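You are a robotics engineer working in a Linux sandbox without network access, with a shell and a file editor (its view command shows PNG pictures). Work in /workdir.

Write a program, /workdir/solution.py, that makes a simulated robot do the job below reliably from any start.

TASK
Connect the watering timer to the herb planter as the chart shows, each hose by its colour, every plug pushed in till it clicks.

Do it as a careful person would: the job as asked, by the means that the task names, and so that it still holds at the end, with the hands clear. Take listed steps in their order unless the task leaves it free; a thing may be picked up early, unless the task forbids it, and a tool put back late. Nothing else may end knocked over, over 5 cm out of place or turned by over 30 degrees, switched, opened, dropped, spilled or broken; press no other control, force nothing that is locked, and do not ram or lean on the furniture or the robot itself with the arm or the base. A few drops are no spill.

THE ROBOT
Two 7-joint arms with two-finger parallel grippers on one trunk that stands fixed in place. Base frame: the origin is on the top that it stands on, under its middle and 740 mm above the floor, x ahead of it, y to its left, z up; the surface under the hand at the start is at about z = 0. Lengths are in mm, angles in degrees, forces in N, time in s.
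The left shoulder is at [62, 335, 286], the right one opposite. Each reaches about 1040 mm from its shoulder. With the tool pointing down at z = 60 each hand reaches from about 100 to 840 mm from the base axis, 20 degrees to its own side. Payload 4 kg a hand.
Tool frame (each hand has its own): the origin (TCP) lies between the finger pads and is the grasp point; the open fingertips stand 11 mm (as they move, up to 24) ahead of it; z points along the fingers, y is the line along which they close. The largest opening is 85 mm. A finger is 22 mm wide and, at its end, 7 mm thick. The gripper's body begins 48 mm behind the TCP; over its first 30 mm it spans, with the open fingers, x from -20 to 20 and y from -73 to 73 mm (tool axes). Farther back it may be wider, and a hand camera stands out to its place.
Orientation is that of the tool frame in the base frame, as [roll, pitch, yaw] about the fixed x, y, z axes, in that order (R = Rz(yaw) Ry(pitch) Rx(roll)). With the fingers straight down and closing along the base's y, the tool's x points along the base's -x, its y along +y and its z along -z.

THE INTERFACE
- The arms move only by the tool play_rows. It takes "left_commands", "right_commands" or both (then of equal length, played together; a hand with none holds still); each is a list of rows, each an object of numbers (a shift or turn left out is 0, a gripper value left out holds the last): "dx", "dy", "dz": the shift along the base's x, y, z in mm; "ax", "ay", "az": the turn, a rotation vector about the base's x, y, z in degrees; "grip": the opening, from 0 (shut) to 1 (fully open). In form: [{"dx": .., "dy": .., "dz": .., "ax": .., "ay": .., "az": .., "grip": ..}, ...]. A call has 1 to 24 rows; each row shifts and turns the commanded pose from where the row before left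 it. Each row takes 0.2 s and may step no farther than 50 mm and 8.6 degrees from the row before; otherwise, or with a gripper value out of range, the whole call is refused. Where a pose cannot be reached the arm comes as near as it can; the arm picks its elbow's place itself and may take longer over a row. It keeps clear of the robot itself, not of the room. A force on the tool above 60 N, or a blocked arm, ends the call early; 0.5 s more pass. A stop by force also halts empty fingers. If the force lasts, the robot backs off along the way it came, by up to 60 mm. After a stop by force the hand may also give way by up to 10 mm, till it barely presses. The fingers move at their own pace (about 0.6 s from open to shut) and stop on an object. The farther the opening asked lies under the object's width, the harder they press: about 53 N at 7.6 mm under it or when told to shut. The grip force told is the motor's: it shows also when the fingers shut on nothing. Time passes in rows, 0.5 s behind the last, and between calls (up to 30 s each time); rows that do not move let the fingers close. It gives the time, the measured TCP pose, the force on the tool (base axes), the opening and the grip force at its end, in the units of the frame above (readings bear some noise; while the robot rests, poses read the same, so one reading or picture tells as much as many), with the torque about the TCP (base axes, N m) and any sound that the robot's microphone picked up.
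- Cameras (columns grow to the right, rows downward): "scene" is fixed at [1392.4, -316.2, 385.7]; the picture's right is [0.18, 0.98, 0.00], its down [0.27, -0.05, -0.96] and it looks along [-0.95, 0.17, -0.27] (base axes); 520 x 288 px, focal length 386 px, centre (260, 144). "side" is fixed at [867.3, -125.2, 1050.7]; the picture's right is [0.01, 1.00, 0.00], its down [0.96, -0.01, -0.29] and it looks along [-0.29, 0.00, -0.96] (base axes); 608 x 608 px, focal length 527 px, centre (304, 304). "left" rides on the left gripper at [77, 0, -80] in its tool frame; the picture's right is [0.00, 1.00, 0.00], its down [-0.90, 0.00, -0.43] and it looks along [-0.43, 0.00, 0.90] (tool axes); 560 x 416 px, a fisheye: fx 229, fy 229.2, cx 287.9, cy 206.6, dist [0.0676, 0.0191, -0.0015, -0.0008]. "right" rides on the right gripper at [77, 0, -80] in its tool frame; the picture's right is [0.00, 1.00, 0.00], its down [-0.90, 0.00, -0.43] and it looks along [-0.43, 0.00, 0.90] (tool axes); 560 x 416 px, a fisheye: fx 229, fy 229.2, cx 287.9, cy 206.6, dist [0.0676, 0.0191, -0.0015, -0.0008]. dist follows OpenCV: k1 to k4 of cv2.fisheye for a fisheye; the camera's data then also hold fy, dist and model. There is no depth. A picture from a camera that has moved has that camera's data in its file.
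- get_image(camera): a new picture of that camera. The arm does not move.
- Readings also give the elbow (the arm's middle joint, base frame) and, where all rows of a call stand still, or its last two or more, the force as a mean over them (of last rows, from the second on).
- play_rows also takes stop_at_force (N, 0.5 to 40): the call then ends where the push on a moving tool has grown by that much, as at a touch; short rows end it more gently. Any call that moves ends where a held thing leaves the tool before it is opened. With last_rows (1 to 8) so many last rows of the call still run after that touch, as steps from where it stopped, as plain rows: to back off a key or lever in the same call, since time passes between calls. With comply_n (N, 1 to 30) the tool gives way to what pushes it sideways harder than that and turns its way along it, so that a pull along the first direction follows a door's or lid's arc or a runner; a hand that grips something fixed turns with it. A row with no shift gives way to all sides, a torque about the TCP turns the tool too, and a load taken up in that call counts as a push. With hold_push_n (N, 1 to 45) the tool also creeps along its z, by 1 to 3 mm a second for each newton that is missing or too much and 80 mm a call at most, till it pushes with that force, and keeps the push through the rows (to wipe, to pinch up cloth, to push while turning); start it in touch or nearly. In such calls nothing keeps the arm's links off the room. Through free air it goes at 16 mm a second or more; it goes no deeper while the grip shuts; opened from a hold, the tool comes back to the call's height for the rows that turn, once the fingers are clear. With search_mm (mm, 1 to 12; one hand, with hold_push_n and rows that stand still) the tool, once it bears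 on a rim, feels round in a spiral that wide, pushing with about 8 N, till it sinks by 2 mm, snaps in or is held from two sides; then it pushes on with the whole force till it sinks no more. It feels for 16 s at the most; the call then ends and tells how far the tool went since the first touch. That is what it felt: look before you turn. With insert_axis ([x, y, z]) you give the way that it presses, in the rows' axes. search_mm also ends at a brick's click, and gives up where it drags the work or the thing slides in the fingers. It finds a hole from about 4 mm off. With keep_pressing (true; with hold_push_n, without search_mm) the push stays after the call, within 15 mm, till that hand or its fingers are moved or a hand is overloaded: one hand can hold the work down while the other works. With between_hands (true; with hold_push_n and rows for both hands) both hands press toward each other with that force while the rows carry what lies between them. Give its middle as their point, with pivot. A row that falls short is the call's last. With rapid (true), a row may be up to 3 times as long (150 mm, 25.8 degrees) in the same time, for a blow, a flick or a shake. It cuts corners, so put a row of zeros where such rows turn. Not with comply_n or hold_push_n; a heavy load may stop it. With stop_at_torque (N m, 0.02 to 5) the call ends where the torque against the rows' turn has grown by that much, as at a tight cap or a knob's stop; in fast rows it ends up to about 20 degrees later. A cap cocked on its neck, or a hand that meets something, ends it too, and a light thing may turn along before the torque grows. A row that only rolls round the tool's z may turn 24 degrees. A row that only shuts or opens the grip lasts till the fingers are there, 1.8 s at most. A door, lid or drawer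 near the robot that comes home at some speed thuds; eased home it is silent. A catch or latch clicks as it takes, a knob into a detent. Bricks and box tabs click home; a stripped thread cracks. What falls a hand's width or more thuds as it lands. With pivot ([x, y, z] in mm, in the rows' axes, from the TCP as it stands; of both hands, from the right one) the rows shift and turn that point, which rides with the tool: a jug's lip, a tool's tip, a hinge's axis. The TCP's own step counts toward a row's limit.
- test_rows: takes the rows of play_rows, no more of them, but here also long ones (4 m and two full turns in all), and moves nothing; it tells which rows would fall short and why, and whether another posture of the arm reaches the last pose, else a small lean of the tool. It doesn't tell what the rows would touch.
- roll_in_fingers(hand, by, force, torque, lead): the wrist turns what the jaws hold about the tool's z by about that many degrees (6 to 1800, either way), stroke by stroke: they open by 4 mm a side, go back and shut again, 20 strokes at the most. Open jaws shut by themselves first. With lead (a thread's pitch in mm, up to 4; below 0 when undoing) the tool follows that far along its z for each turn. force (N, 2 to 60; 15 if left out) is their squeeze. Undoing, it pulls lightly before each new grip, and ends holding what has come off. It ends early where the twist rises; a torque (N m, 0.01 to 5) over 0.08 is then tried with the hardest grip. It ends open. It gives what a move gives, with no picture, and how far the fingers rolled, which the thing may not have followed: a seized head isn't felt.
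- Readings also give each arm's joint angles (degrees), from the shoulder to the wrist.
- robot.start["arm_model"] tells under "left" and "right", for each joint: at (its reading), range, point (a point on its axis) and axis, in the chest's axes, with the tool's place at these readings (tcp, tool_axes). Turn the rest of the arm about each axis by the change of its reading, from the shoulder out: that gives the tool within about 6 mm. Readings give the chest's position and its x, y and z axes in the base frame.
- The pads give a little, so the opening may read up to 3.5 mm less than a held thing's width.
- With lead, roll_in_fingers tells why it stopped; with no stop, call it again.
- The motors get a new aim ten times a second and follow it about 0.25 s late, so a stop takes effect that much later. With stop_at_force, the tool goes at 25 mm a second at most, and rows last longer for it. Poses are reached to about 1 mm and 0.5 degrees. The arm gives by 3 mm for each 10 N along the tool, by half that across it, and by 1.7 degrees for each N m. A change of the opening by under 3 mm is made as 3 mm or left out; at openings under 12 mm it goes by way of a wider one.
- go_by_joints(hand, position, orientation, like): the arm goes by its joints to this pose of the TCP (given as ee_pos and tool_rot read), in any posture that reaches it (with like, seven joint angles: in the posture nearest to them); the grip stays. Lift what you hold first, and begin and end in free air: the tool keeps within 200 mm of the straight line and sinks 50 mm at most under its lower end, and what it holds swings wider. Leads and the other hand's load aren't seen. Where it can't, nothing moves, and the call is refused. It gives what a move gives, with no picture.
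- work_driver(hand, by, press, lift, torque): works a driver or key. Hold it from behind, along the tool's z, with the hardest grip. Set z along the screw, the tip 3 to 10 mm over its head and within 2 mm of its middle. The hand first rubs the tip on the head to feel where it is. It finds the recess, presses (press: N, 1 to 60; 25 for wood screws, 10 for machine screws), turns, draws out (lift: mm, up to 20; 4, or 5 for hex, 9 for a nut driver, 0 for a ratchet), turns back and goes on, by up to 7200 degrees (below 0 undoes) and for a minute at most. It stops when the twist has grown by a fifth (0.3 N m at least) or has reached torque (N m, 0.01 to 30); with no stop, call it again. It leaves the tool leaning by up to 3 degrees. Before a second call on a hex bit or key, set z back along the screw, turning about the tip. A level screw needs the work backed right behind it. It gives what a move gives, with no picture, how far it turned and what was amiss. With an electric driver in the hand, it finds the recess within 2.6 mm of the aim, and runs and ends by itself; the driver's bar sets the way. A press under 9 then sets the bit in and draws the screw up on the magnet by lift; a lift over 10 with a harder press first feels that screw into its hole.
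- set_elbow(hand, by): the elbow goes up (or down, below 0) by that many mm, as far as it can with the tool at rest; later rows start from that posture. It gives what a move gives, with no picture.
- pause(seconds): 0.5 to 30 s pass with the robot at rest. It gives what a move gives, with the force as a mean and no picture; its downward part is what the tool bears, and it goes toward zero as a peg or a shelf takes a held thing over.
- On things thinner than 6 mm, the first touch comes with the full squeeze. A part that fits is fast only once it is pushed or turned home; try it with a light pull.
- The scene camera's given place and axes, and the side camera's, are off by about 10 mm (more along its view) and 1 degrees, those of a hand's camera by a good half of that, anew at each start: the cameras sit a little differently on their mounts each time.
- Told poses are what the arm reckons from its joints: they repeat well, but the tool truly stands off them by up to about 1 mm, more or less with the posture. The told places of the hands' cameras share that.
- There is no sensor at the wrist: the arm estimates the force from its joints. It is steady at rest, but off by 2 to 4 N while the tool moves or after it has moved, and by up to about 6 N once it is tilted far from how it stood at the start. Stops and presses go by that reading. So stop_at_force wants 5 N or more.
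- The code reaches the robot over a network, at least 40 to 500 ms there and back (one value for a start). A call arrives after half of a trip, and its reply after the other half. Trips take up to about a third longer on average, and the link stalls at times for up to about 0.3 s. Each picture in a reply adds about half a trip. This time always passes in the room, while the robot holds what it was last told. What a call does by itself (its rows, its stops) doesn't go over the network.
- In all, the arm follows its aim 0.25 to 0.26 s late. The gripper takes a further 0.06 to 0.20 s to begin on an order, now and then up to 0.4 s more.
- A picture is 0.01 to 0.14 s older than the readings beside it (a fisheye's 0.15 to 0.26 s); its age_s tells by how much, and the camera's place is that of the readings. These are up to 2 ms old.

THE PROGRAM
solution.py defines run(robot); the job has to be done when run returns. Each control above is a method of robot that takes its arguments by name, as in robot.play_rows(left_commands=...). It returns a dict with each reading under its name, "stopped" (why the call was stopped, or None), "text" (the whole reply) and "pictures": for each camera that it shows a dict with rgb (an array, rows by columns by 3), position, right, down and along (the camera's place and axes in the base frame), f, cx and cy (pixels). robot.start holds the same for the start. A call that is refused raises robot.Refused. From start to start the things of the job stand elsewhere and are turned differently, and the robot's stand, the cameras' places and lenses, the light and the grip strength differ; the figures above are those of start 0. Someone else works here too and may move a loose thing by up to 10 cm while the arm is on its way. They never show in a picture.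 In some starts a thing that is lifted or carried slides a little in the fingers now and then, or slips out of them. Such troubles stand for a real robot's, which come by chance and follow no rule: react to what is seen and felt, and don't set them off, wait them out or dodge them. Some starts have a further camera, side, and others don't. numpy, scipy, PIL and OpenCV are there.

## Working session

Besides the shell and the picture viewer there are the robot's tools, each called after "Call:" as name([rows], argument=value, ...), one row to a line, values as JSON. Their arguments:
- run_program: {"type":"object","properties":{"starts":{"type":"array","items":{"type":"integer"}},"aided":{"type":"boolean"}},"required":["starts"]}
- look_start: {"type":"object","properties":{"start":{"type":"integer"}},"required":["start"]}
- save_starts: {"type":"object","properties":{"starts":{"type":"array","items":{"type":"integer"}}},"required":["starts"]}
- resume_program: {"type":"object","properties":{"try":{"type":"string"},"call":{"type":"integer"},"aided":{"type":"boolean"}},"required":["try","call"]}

Start 0 reads:
time_s: 0.0
left_ee_pos: [366.1, 85.0, 351.5]
left_tool_rot: [-180.0, 0.0, 179.9]
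left_wrist_force: [0.0, 0.0, 0.0]
left_torque: [0.0, 0.0, 0.0]
left_finger_gap: 85.3
left_grip_force: 0.0
left_joint angles: [19.9, 12.5, -23.8, 85.2, 5.0, 83.4, 136.3]
left_elbow: [145.1, 305.0, 697.0]
right_ee_pos: [368.1, -275.0, 324.9]
right_tool_rot: [180.0, 0.1, 180.0]
right_wrist_force: [0.0, 0.0, 0.0]
right_torque: [0.0, 0.0, 0.0]
right_finger_gap: 85.3
right_grip_force: 0.0
right_joint angles: [117.1, -31.3, 72.7, 103.9, 29.8, 86.8, 131.1]
right_elbow: [166.1, -515.0, 648.9]
chest position: [0.0, -0.2, 285.6]
chest axes: [[1.0, -0.0002, 0.0], [0.0002, 1.0, 0.0], [0.0, 0.0, 1.0]]
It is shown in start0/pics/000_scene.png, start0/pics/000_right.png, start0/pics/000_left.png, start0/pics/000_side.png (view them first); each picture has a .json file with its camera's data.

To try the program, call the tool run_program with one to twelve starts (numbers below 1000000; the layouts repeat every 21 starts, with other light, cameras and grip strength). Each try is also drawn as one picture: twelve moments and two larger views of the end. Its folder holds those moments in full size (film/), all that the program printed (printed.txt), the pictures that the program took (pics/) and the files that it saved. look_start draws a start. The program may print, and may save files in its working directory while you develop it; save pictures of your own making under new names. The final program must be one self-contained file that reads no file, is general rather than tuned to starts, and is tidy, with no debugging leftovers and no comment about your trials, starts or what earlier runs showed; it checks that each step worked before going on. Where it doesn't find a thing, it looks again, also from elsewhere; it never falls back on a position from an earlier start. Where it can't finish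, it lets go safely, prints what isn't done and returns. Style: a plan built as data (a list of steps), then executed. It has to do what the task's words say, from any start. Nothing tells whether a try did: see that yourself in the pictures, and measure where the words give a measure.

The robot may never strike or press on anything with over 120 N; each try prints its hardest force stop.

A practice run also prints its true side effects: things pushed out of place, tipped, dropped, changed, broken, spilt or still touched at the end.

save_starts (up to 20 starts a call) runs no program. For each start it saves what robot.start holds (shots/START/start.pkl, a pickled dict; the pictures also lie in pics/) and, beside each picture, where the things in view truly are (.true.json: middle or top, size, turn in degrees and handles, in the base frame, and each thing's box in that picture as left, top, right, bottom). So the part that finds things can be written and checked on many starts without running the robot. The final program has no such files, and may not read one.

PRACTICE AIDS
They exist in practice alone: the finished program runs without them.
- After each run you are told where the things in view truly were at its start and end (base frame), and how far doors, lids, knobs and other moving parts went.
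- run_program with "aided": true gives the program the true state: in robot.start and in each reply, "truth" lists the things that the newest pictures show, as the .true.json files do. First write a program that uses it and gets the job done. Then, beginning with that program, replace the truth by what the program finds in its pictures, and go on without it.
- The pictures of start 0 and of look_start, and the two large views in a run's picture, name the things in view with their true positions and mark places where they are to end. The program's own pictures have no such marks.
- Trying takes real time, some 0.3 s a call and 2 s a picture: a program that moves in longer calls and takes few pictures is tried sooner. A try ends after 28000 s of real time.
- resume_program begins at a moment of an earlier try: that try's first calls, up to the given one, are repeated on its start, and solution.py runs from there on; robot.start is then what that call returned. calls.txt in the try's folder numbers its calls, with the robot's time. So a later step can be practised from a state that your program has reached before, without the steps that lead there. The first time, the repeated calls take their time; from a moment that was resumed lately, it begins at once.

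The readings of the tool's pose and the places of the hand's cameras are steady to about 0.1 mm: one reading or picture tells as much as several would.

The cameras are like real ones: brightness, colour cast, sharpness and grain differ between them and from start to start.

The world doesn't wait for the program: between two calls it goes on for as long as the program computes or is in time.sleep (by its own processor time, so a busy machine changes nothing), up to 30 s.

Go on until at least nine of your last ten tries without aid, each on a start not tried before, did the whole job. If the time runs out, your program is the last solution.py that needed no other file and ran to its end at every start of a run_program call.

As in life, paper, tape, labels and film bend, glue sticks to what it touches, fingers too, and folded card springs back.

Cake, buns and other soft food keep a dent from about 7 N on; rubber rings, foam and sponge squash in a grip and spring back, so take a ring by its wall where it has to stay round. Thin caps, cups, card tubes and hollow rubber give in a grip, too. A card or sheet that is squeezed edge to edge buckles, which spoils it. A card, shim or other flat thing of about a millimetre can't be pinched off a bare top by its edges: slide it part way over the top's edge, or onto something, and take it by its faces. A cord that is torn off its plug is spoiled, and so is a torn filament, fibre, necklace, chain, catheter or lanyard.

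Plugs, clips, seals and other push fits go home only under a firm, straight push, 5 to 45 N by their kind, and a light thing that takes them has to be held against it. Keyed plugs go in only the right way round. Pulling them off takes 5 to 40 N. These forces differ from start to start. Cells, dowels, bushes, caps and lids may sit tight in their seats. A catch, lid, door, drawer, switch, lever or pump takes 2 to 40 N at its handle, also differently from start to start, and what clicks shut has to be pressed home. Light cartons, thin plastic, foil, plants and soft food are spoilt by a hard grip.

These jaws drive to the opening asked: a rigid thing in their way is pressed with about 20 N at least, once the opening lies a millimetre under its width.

```bash
cd /workdir; ls -laR . | head -60; nproc; free -g; python3 -c "import cv2, numpy, scipy; print(cv2.__version__, numpy.__version__, scipy.__version__)"; for f in start0/pics/*.json; do echo $f; cat $f; echo; done
```

```text
.:
total 16
drwxr-xr-x  4 agent agent 4096 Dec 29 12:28 .
drwxr-xr-x 22 root  root  4096 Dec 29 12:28 ..
drwxr-xr-x  2 agent agent 4096 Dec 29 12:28 pics
drwxr-xr-x  3 agent agent 4096 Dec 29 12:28 start0

./pics:
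total 8
drwxr-xr-x 2 agent agent 4096 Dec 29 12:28 .
drwxr-xr-x 4 agent agent 4096 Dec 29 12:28 ..

./start0:
total 12
drwxr-xr-x 3 agent agent 4096 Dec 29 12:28 .
drwxr-xr-x 4 agent agent 4096 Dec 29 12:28 ..
drwxr-xr-x 2 agent agent 4096 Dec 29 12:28 pics

./start0/pics:
total 1600
drwxr-xr-x 2 agent agent   4096 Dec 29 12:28 .
drwxr-xr-x 3 agent agent   4096 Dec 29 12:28 ..
-rw-r--r-- 1 agent agent    268 Jan  1  1970 000_left.json
-rw-r--r-- 1 agent agent 345754 Jan  1  1970 000_left.png
-rw-r--r-- 1 agent agent    270 Jan  1  1970 000_right.json
-rw-r--r-- 1 agent agent 328459 Jan  1  1970 000_right.png
-rw-r--r-- 1 agent agent    196 Jan  1  1970 000_scene.json
-rw-r--r-- 1 agent agent 273523 Jan  1  1970 000_scene.png
-rw-r--r-- 1 agent agent    193 Jan  1  1970 000_side.json
-rw-r--r-- 1 agent agent 656158 Jan  1  1970 000_side.png
2
               total        used        free      shared  buff/cache   available
Mem:               3           0           3           0           0           3
Swap:              0           0           0
4.12.0 2.3.5 1.16.1
start0/pics/000_left.json
{"position": [288.8, 85.1, 431.5], "right": [0.0009, 1.0, 0.0014], "down": [0.9026, -0.0014, 0.4304], "along": [0.4304, 0.0009, -0.9026], "f": 229.0, "cx": 287.9, "cy": 206.6, "fy": 229.2, "dist": [0.0676, 0.0191, -0.0015, -0.0008], "model": "fisheye", "age_s": 0.169}
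start0/pics/000_right.json
{"position": [291.7, -275.1, 405.0], "right": [-0.0005, 1.0, 0.0003], "down": [0.9017, 0.0002, 0.4323], "along": [0.4323, 0.0004, -0.9017], "f": 229.0, "cx": 287.9, "cy": 206.6, "fy": 229.2, "dist": [0.0676, 0.0191, -0.0015, -0.0008], "model": "fisheye", "age_s": 0.231}
start0/pics/000_scene.json
{"position": [1392.4, -316.2, 385.7], "right": [0.1803, 0.9836, 0.0], "down": [0.2701, -0.0495, -0.9616], "along": [-0.9458, 0.1734, -0.2746], "f": 386.0, "cx": 260.0, "cy": 144.0, "age_s": 0.026}
start0/pics/000_side.json
{"position": [867.3, -125.2, 1050.7], "right": [0.0062, 1.0, 0.0], "down": [0.9566, -0.0059, -0.2914], "along": [-0.2914, 0.0018, -0.9566], "f": 527.0, "cx": 304.0, "cy": 304.0, "age_s": 0.037}
```

View /workdir/start0/pics/000_scene.png

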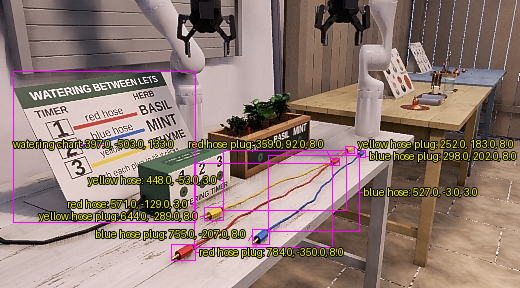

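View /workdir/start0/pics/000_side.png

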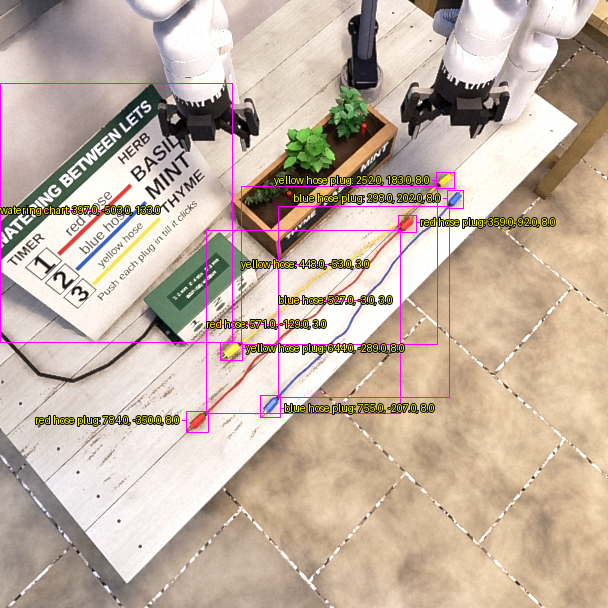

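View /workdir/start0/pics/000_left.png

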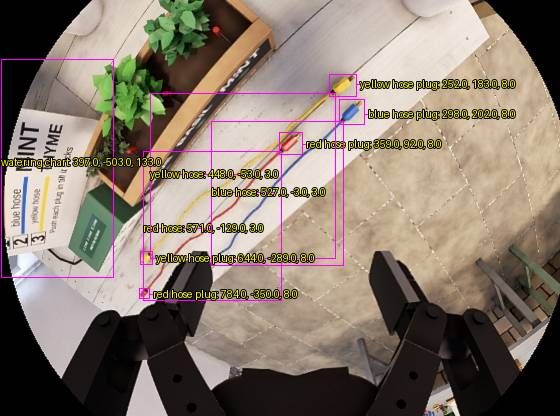

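View /workdir/start0/pics/000_right.png

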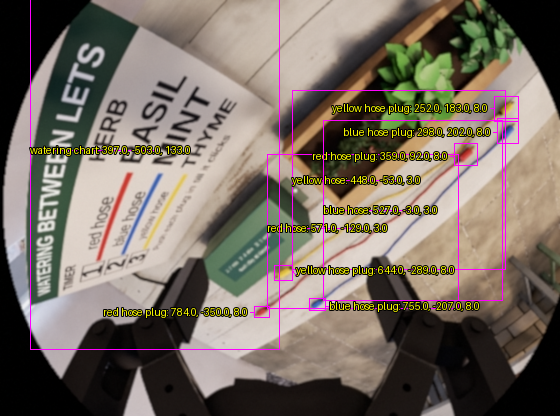

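Call:
save_starts(starts=[0,1,2,3,4,5,6,7,8,9,10,11,12,13,14,15,16,17,18,19])

```text
shots/0: start.pkl, pics/000_scene.true.json, pics/000_right.true.json, pics/000_left.true.json, pics/000_side.true.json
shots/1: start.pkl, pics/000_scene.true.json, pics/000_right.true.json, pics/000_left.true.json, pics/000_side.true.json
shots/2: start.pkl, pics/000_scene.true.json, pics/000_right.true.json, pics/000_left.true.json, pics/000_side.true.json
shots/3: start.pkl, pics/000_scene.true.json, pics/000_right.true.json, pics/000_left.true.json, pics/000_side.true.json
shots/4: start.pkl, pics/000_scene.true.json, pics/000_right.true.json, pics/000_left.true.json, pics/000_side.true.json
shots/5: start.pkl, pics/000_scene.true.json, pics/000_right.true.json, pics/000_left.true.json, pics/000_side.true.json
shots/6: start.pkl, pics/000_scene.true.json, pics/000_right.true.json, pics/000_left.true.json, pics/000_side.true.json
shots/7: start.pkl, pics/000_scene.true.json, pics/000_right.true.json, pics/000_left.true.json, pics/000_side.true.json
shots/8: start.pkl, pics/000_scene.true.json, pics/000_right.true.json, pics/000_left.true.json, pics/000_side.true.json
shots/9: start.pkl, pics/000_scene.true.json, pics/000_right.true.json, pics/000_left.true.json, pics/000_side.true.json
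shots/10: start.pkl, pics/000_scene.true.json, pics/000_right.true.json, pics/000_left.true.json, pics/000_side.true.json
shots/11: start.pkl, pics/000_scene.true.json, pics/000_right.true.json, pics/000_left.true.json, pics/000_side.true.json
shots/12: start.pkl, pics/000_scene.true.json, pics/000_right.true.json, pics/000_left.true.json, pics/000_side.true.json
shots/13: start.pkl, pics/000_scene.true.json, pics/000_right.true.json, pics/000_left.true.json, pics/000_side.true.json
shots/14: start.pkl, pics/000_scene.true.json, pics/000_right.true.json, pics/000_left.true.json, pics/000_side.true.json
shots/15: start.pkl, pics/000_scene.true.json, pics/000_right.true.json, pics/000_left.true.json, pics/000_side.true.json
shots/16: start.pkl, pics/000_scene.true.json, pics/000_right.true.json, pics/000_left.true.json, pics/000_side.true.json
shots/17: start.pkl, pics/000_scene.true.json, pics/000_right.true.json, pics/000_left.true.json, pics/000_side.true.json
shots/18: start.pkl, pics/000_scene.true.json, pics/000_right.true.json, pics/000_left.true.json, pics/000_side.true.json
shots/19: start.pkl, pics/000_scene.true.json, pics/000_right.true.json, pics/000_left.true.json, pics/000_side.true.json
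```

Call:
save_starts(starts=[20,21,22,23,24,25,26,27,28,29,30,31,32,33,34,35,36,37,38,39])

```text
shots/20: start.pkl, pics/000_scene.true.json, pics/000_right.true.json, pics/000_left.true.json, pics/000_side.true.json
shots/21: start.pkl, pics/000_scene.true.json, pics/000_right.true.json, pics/000_left.true.json, pics/000_side.true.json
shots/22: start.pkl, pics/000_scene.true.json, pics/000_right.true.json, pics/000_left.true.json, pics/000_side.true.json
shots/23: start.pkl, pics/000_scene.true.json, pics/000_right.true.json, pics/000_left.true.json, pics/000_side.true.json
shots/24: start.pkl, pics/000_scene.true.json, pics/000_right.true.json, pics/000_left.true.json, pics/000_side.true.json
shots/25: start.pkl, pics/000_scene.true.json, pics/000_right.true.json, pics/000_left.true.json, pics/000_side.true.json
shots/26: start.pkl, pics/000_scene.true.json, pics/000_right.true.json, pics/000_left.true.json, pics/000_side.true.json
shots/27: start.pkl, pics/000_scene.true.json, pics/000_right.true.json, pics/000_left.true.json, pics/000_side.true.json
shots/28: start.pkl, pics/000_scene.true.json, pics/000_right.true.json, pics/000_left.true.json, pics/000_side.true.json
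shots/29: start.pkl, pics/000_scene.true.json, pics/000_right.true.json, pics/000_left.true.json, pics/000_side.true.json
shots/30: start.pkl, pics/000_scene.true.json, pics/000_right.true.json, pics/000_left.true.json, pics/000_side.true.json
shots/31: start.pkl, pics/000_scene.true.json, pics/000_right.true.json, pics/000_left.true.json, pics/000_side.true.json
shots/32: start.pkl, pics/000_scene.true.json, pics/000_right.true.json, pics/000_left.true.json, pics/000_side.true.json
shots/33: start.pkl, pics/000_scene.true.json, pics/000_right.true.json, pics/000_left.true.json, pics/000_side.true.json
shots/34: start.pkl, pics/000_scene.true.json, pics/000_right.true.json, pics/000_left.true.json, pics/000_side.true.json
shots/35: start.pkl, pics/000_scene.true.json, pics/000_right.true.json, pics/000_left.true.json, pics/000_side.true.json
shots/36: start.pkl, pics/000_scene.true.json, pics/000_right.true.json, pics/000_left.true.json, pics/000_side.true.json
shots/37: start.pkl, pics/000_scene.true.json, pics/000_right.true.json, pics/000_left.true.json, pics/000_side.true.json
shots/38: start.pkl, pics/000_scene.true.json, pics/000_right.true.json, pics/000_left.true.json, pics/000_side.true.json
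shots/39: start.pkl, pics/000_scene.true.json, pics/000_right.true.json, pics/000_left.true.json, pics/000_side.true.json
```

```bash
cd /workdir; ls -la shots/0 shots/0/pics; for f in shots/0/pics/*.true.json; do echo $f; cat $f; echo; done; python3 -c "
import pickle
s=pickle.load(open('shots/0/start.pkl','rb'))
for k,v in s.items():
    if k=='pictures':
        for c,p in v.items(): print(c,{a:(b.shape if a=='rgb' else b) for a,b in p.items()})
    else: print(k,':',v)
"; pip list 2>/dev/null
```

```text
shots/0:
total 2904
drwxr-xr-x  3 agent agent    4096 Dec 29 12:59 .
drwxr-xr-x 42 agent agent    4096 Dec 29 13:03 ..
drwxr-xr-x  2 agent agent    4096 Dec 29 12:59 pics
-rw-r--r--  1 agent agent 2961232 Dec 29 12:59 start.pkl

shots/0/pics:
total 1604
drwxr-xr-x 2 agent agent   4096 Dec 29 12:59 .
drwxr-xr-x 3 agent agent   4096 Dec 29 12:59 ..
-rw-r--r-- 1 agent agent    268 Jan  1  1970 000_left.json
-rw-r--r-- 1 agent agent 342953 Jan  1  1970 000_left.png
-rw-r--r-- 1 agent agent   1777 Jan  1  1970 000_left.true.json
-rw-r--r-- 1 agent agent    270 Jan  1  1970 000_right.json
-rw-r--r-- 1 agent agent 317254 Jan  1  1970 000_right.png
-rw-r--r-- 1 agent agent   1810 Jan  1  1970 000_right.true.json
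-rw-r--r-- 1 agent agent    196 Jan  1  1970 000_scene.json
-rw-r--r-- 1 agent agent 264622 Jan  1  1970 000_scene.png
-rw-r--r-- 1 agent agent   1811 Jan  1  1970 000_scene.true.json
-rw-r--r-- 1 agent agent    193 Jan  1  1970 000_side.json
-rw-r--r-- 1 agent agent 670901 Jan  1  1970 000_side.png
-rw-r--r-- 1 agent agent   1810 Jan  1  1970 000_side.true.json
shots/0/pics/000_left.true.json
{"time_s": 0.0, "things": [{"name": "red hose", "centre": [571.0, -129.0, 3.0], "corners": [[378.0, 72.0, 8.0], [765.0, -330.0, 8.0], [765.0, -330.0, 8.0], [378.0, 72.0, 8.0]], "top_z": 8.0, "box": [143, 151, 281, 300]}, {"name": "red hose plug", "centre": [784.0, -350.0, 8.0], "size": [16.0, 16.0, 45.0], "yaw": -136.0, "tilt": 90, "foot_top_z": [0.0, 16.0], "box": [139, 288, 149, 298]}, {"name": "red hose plug", "centre": [359.0, 92.0, 8.0], "size": [16.0, 16.0, 45.0], "yaw": -136.0, "tilt": 90, "foot_top_z": [0.0, 16.0], "box": [279, 132, 302, 154]}, {"name": "blue hose", "centre": [527.0, -3.0, 3.0], "corners": [[319.0, 183.0, 8.0], [319.0, 183.0, 8.0], [735.0, -189.0, 8.0], [735.0, -189.0, 8.0]], "top_z": 8.0, "box": [211, 121, 343, 265]}, {"name": "blue hose plug", "centre": [755.0, -207.0, 8.0], "size": [16.0, 16.0, 45.0], "yaw": -132.0, "tilt": 90, "foot_top_z": [0.0, 16.0]}, {"name": "blue hose plug", "centre": [298.0, 202.0, 8.0], "size": [16.0, 16.0, 45.0], "yaw": -132.0, "tilt": 90, "foot_top_z": [0.0, 16.0], "box": [339, 99, 364, 124]}, {"name": "yellow hose", "centre": [448.0, -53.0, 3.0], "corners": [[270.0, 162.0, 8.0], [626.0, -267.0, 8.0], [626.0, -267.0, 8.0], [270.0, 162.0, 8.0]], "top_z": 8.0, "box": [150, 93, 335, 258]}, {"name": "yellow hose plug", "centre": [644.0, -289.0, 8.0], "size": [16.0, 16.0, 45.0], "yaw": -140.0, "tilt": 90, "foot_top_z": [0.0, 16.0],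 "box": [140, 251, 152, 264]}, {"name": "yellow hose plug", "centre": [252.0, 183.0, 8.0], "size": [16.0, 16.0, 45.0], "yaw": -140.0, "tilt": 90, "foot_top_z": [0.0, 16.0], "box": [329, 74, 356, 96]}, {"name": "watering chart", "centre": [397.0, -503.0, 133.0], "size": [420.0, 193.0, 265.0], "yaw": 140.0, "tilt": 0, "foot_top_z": [0.0, 265.0], "box": [1, 59, 113, 277]}]}
shots/0/pics/000_right.true.json
{"time_s": 0.0, "things": [{"name": "red hose", "centre": [571.0, -129.0, 3.0], "corners": [[378.0, 72.0, 8.0], [765.0, -330.0, 8.0], [765.0, -330.0, 8.0], [378.0, 72.0, 8.0]], "top_z": 8.0, "box": [267, 154, 458, 308]}, {"name": "red hose plug", "centre": [784.0, -350.0, 8.0], "size": [16.0, 16.0, 45.0], "yaw": -136.0, "tilt": 90, "foot_top_z": [0.0, 16.0], "box": [254, 306, 269, 317]}, {"name": "red hose plug", "centre": [359.0, 92.0, 8.0], "size": [16.0, 16.0, 45.0], "yaw": -136.0, "tilt": 90, "foot_top_z": [0.0, 16.0], "box": [454, 143, 477, 165]}, {"name": "blue hose", "centre": [527.0, -3.0, 3.0], "corners": [[319.0, 183.0, 8.0], [319.0, 183.0, 8.0], [735.0, -189.0, 8.0], [735.0, -189.0, 8.0]], "top_z": 8.0, "box": [323, 120, 502, 300]}, {"name": "blue hose plug", "centre": [755.0, -207.0, 8.0], "size": [16.0, 16.0, 45.0], "yaw": -132.0, "tilt": 90, "foot_top_z": [0.0, 16.0], "box": [309, 298, 325, 310]}, {"name": "blue hose plug", "centre": [298.0, 202.0, 8.0], "size": [16.0, 16.0, 45.0], "yaw": -132.0, "tilt": 90, "foot_top_z": [0.0, 16.0], "box": [497, 118, 518, 143]}, {"name": "yellow hose", "centre": [448.0, -53.0, 3.0], "corners": [[270.0, 162.0, 8.0], [626.0, -267.0, 8.0], [626.0, -267.0, 8.0], [270.0, 162.0, 8.0]], "top_z": 8.0, "box": [292, 90, 505, 269]}, {"name": "yellow hose plug", "centre": [644.0, -289.0, 8.0], "size": [16.0, 16.0, 45.0], "yaw": -140.0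, "tilt": 90, "foot_top_z": [0.0, 16.0], "box": [274, 265, 292, 280]}, {"name": "yellow hose plug", "centre": [252.0, 183.0, 8.0], "size": [16.0, 16.0, 45.0], "yaw": -140.0, "tilt": 90, "foot_top_z": [0.0, 16.0], "box": [494, 96, 518, 121]}, {"name": "watering chart", "centre": [397.0, -503.0, 133.0], "size": [420.0, 193.0, 265.0], "yaw": 140.0, "tilt": 0, "foot_top_z": [0.0, 265.0], "box": [30, -45, 279, 349]}]}
shots/0/pics/000_scene.true.json
{"time_s": 0.0, "things": [{"name": "red hose", "centre": [571.0, -129.0, 3.0], "corners": [[378.0, 72.0, 8.0], [765.0, -330.0, 8.0], [765.0, -330.0, 8.0], [378.0, 72.0, 8.0]], "top_z": 8.0, "box": [194, 163, 332, 247]}, {"name": "red hose plug", "centre": [784.0, -350.0, 8.0], "size": [16.0, 16.0, 45.0], "yaw": -136.0, "tilt": 90, "foot_top_z": [0.0, 16.0], "box": [171, 244, 195, 260]}, {"name": "red hose plug", "centre": [359.0, 92.0, 8.0], "size": [16.0, 16.0, 45.0], "yaw": -136.0, "tilt": 90, "foot_top_z": [0.0, 16.0], "box": [330, 158, 339, 165]}, {"name": "blue hose", "centre": [527.0, -3.0, 3.0], "corners": [[319.0, 183.0, 8.0], [319.0, 183.0, 8.0], [735.0, -189.0, 8.0], [735.0, -189.0, 8.0]], "top_z": 8.0, "box": [268, 155, 359, 231]}, {"name": "blue hose plug", "centre": [755.0, -207.0, 8.0], "size": [16.0, 16.0, 45.0], "yaw": -132.0, "tilt": 90, "foot_top_z": [0.0, 16.0], "box": [252, 229, 269, 244]}, {"name": "blue hose plug", "centre": [298.0, 202.0, 8.0], "size": [16.0, 16.0, 45.0], "yaw": -132.0, "tilt": 90, "foot_top_z": [0.0, 16.0], "box": [357, 150, 365, 157]}, {"name": "yellow hose", "centre": [448.0, -53.0, 3.0], "corners": [[270.0, 162.0, 8.0], [626.0, -267.0, 8.0], [626.0, -267.0, 8.0], [270.0, 162.0, 8.0]], "top_z": 8.0, "box": [223, 150, 346, 210]}, {"name": "yellow hose plug", "centre": [644.0, -289.0, 8.0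], "size": [16.0, 16.0, 45.0], "yaw": -140.0, "tilt": 90, "foot_top_z": [0.0, 16.0], "box": [204, 207, 223, 220]}, {"name": "yellow hose plug", "centre": [252.0, 183.0, 8.0], "size": [16.0, 16.0, 45.0], "yaw": -140.0, "tilt": 90, "foot_top_z": [0.0, 16.0], "box": [345, 146, 354, 153]}, {"name": "watering chart", "centre": [397.0, -503.0, 133.0], "size": [420.0, 193.0, 265.0], "yaw": 140.0, "tilt": 0, "foot_top_z": [0.0, 265.0], "box": [13, 71, 195, 222]}]}
shots/0/pics/000_side.true.json
{"time_s": 0.0, "things": [{"name": "red hose", "centre": [571.0, -129.0, 3.0], "corners": [[378.0, 72.0, 8.0], [765.0, -330.0, 8.0], [765.0, -330.0, 8.0], [378.0, 72.0, 8.0]], "top_z": 8.0, "box": [206, 230, 400, 413]}, {"name": "red hose plug", "centre": [784.0, -350.0, 8.0], "size": [16.0, 16.0, 45.0], "yaw": -136.0, "tilt": 90, "foot_top_z": [0.0, 16.0], "box": [186, 411, 208, 432]}, {"name": "red hose plug", "centre": [359.0, 92.0, 8.0], "size": [16.0, 16.0, 45.0], "yaw": -136.0, "tilt": 90, "foot_top_z": [0.0, 16.0], "box": [398, 215, 416, 232]}, {"name": "blue hose", "centre": [527.0, -3.0, 3.0], "corners": [[319.0, 183.0, 8.0], [319.0, 183.0, 8.0], [735.0, -189.0, 8.0], [735.0, -189.0, 8.0]], "top_z": 8.0, "box": [278, 206, 449, 397]}, {"name": "blue hose plug", "centre": [755.0, -207.0, 8.0], "size": [16.0, 16.0, 45.0], "yaw": -132.0, "tilt": 90, "foot_top_z": [0.0, 16.0], "box": [260, 395, 280, 417]}, {"name": "blue hose plug", "centre": [298.0, 202.0, 8.0], "size": [16.0, 16.0, 45.0], "yaw": -132.0, "tilt": 90, "foot_top_z": [0.0, 16.0], "box": [447, 190, 463, 208]}, {"name": "yellow hose", "centre": [448.0, -53.0, 3.0], "corners": [[270.0, 162.0, 8.0], [626.0, -267.0, 8.0], [626.0, -267.0, 8.0], [270.0, 162.0, 8.0]], "top_z": 8.0, "box": [241, 186, 437, 344]}, {"name": "yellow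 hose plug", "centre": [644.0, -289.0, 8.0], "size": [16.0, 16.0, 45.0], "yaw": -140.0, "tilt": 90, "foot_top_z": [0.0, 16.0], "box": [220, 342, 242, 360]}, {"name": "yellow hose plug", "centre": [252.0, 183.0, 8.0], "size": [16.0, 16.0, 45.0], "yaw": -140.0, "tilt": 90, "foot_top_z": [0.0, 16.0], "box": [436, 172, 454, 188]}, {"name": "watering chart", "centre": [397.0, -503.0, 133.0], "size": [420.0, 193.0, 265.0], "yaw": 140.0, "tilt": 0, "foot_top_z": [0.0, 265.0], "box": [0, 83, 232, 342]}]}
stopped : None
text : time_s: 0.0
left_ee_pos: [366.1, 85.0, 351.5]
left_tool_rot: [-180.0, 0.0, 179.9]
left_wrist_force: [0.0, 0.0, 0.0]
left_torque: [0.0, 0.0, 0.0]
left_finger_gap: 85.3
left_grip_force: 0.0
left_joint angles: [19.9, 12.5, -23.8, 85.2, 5.0, 83.4, 136.3]
left_elbow: [145.1, 305.0, 697.0]
right_ee_pos: [368.1, -275.0, 324.9]
right_tool_rot: [180.0, 0.1, 180.0]
right_wrist_force: [0.0, 0.0, 0.0]
right_torque: [0.0, 0.0, 0.0]
right_finger_gap: 85.3
right_grip_force: 0.0
right_joint angles: [117.1, -31.3, 72.7, 103.9, 29.8, 86.8, 131.1]
right_elbow: [166.1, -515.0, 648.9]
chest position: [0.0, -0.2, 285.6]
chest axes: [[1.0, -0.0002, 0.0], [0.0002, 1.0, 0.0], [0.0, 0.0, 1.0]]
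time_s : 0.0
left_ee_pos : [366.1, 85.0, 351.5]
left_tool_rot : [-180.0, 0.0, 179.9]
left_wrist_force : [0.0, 0.0, 0.0]
left_torque : [0.0, 0.0, 0.0]
left_finger_gap : 85.3
left_grip_force : 0.0
left_joint angles : [19.9, 12.5, -23.8, 85.2, 5.0, 83.4, 136.3]
left_elbow : [145.1, 305.0, 697.0]
right_ee_pos : [368.1, -275.0, 324.9]
right_tool_rot : [180.0, 0.1, 180.0]
right_wrist_force : [0.0, 0.0, 0.0]
right_torque : [0.0, 0.0, 0.0]
right_finger_gap : 85.3
right_grip_force : 0.0
right_joint angles : [117.1, -31.3, 72.7, 103.9, 29.8, 86.8, 131.1]
right_elbow : [166.1, -515.0, 648.9]
chest position : [0.0, -0.2, 285.6]
chest axes : [[1.0, -0.0002, 0.0], [0.0002, 1.0, 0.0], [0.0, 0.0, 1.0]]
scene {'position': array([1392.4, -316.2,  385.7]), 'right': array([0.1803, 0.9836, 0.    ]), 'down': array([ 0.2701, -0.0495, -0.9616]), 'along': array([-0.9458,  0.1734, -0.2746]), 'f': 386.0, 'cx': 260.0, 'cy': 144.0, 'age_s': 0.026, 'rgb': (288, 520, 3)}
right {'position': array([ 291.7, -275.1,  405. ]), 'right': array([-5.e-04,  1.e+00,  3.e-04]), 'down': array([9.017e-01, 2.000e-04, 4.323e-01]), 'along': array([ 4.323e-01,  4.000e-04, -9.017e-01]), 'f': 229.0, 'cx': 287.9, 'cy': 206.6, 'fy': 229.2, 'dist': array([ 0.0676,  0.0191, -0.0015, -0.0008]), 'model': 'fisheye', 'age_s': 0.231, 'rgb': (416, 560, 3)}
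left {'position': array([288.8,  85.1, 431.5]), 'right': array([9.0e-04, 1.0e+00, 1.4e-03]), 'down': array([ 0.9026, -0.0014,  0.4304]), 'along': array([ 4.304e-01,  9.000e-04, -9.026e-01]), 'f': 229.0, 'cx': 287.9, 'cy': 206.6, 'fy': 229.2, 'dist': array([ 0.0676,  0.0191, -0.0015, -0.0008]), 'model': 'fisheye', 'age_s': 0.169, 'rgb': (416, 560, 3)}
side {'position': array([ 867.3, -125.2, 1050.7]), 'right': array([0.0062, 1.    , 0.    ]), 'down': array([ 0.9566, -0.0059, -0.2914]), 'along': array([-0.2914,  0.0018, -0.9566]), 'f': 527.0, 'cx': 304.0, 'cy': 304.0, 'age_s': 0.037, 'rgb': (608, 608, 3)}
arm_model : {'left': {'at': [19.88, 12.52, -23.76, 85.23, 5.04, 83.37, 136.31], 'range': [[-175.0, 175.0], [-126.0, 126.0], [-175.0, 175.0], [2.0, 145.0], [-175.0, 175.0], [-117.0, 117.0], [-175.0, 175.0]], 'point': [[60.0, 330.0, -128.3], [61.8, 335.1, 0.0], [106.9, 325.5, 205.4], [145.4, 305.4, 411.3], [290.7, 157.7, 387.6], [366.6, 84.8, 375.3], [366.3, 84.8, 207.8]], 'axis': [[0.0, 0.0, -1.0], [0.3401, 0.9404, 0.0], [0.2038, -0.0737, 0.9762], [0.6812, 0.7269, -0.0873], [0.7177, -0.6865, -0.1165], [0.6912, 0.7226, -0.0001], [-0.0008, 0.0007, -1.0]], 'slides': [False, False, False, False, False, False, False], 'tcp': [366.2, 84.9, 65.8], 'tool_axes': [[-1.0, 0.0007, 0.0008], [0.0007, 1.0, 0.0007], [-0.0008, 0.0007, -1.0]]}, 'right': {'at': [117.06, -31.27, 72.7, 103.89, 29.84, 86.82, 131.12], 'range': [[-175.0, 175.0], [-126.0, 126.0], [-175.0, 175.0], [2.0, 145.0], [-175.0, 175.0], [-117.0, 117.0], [-175.0, 175.0]], 'point': [[60.0, -330.0, -128.3], [64.8, -327.6, 0.0], [120.2, -421.9, 179.8], [165.8, -515.4, 362.8], [298.5, -354.8, 354.5], [367.9, -275.0, 348.6], [368.0, -275.0, 181.2]], 'axis': [[0.0, 0.0, 1.0], [-0.8905, -0.455, 0.0], [-0.2362, 0.4623, -0.8547], [-0.6362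, 0.5913, 0.4956], [-0.6564, -0.7524, 0.0552], [-0.7536, 0.6573, -0.0013], [-0.0011, 0.0007, 1.0]], 'slides': [False, False, False, False, False, False, False], 'tcp': [368.2, -275.1, 39.1], 'tool_axes': [[-1.0, -0.0005, -0.0011], [-0.0005, 1.0, -0.0007], [0.0011, -0.0007, -1.0]]}}
```

```bash
cd /workdir; mkdir -p dev; cat > dev/mont.py <<'E'
import sys,cv2,numpy as np,pickle
def mont(ims,cols,out,scale=1):
    h=max(i.shape[0] for i in ims); w=max(i.shape[1] for i in ims)
    rows=(len(ims)+cols-1)//cols
    M=np.zeros((rows*h,cols*w,3),np.uint8)
    for k,i in enumerate(ims):
        M[(k//cols)*h:(k//cols)*h+i.shape[0],(k%cols)*w:(k%cols)*w+i.shape[1]]=i
    if scale!=1: M=cv2.resize(M,None,fx=scale,fy=scale,interpolation=cv2.INTER_CUBIC if scale>1 else cv2.INTER_AREA)
    cv2.imwrite(out,M)
if __name__=='__main__':
    cam=sys.argv[1]; a,b=int(sys.argv[2]),int(sys.argv[3])
    ims=[]
    for s in range(a,b):
        p=pickle.load(open(f'shots/{s}/start.pkl','rb'))['pictures']
        if cam in p:
            i=p[cam]['rgb'][...,::-1].copy()
            cv2.putText(i,str(s),(5,20),0,0.7,(0,255,255),2); ims.append(i)
    mont(ims,int(sys.argv[4]),sys.argv[5])
E
python3 dev/mont.py scene 0 12 3 dev/a.png; python3 dev/mont.py scene 12 24 3 dev/b.png; python3 dev/mont.py side 0 9 3 dev/c.png
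```

```text
(no output)
```

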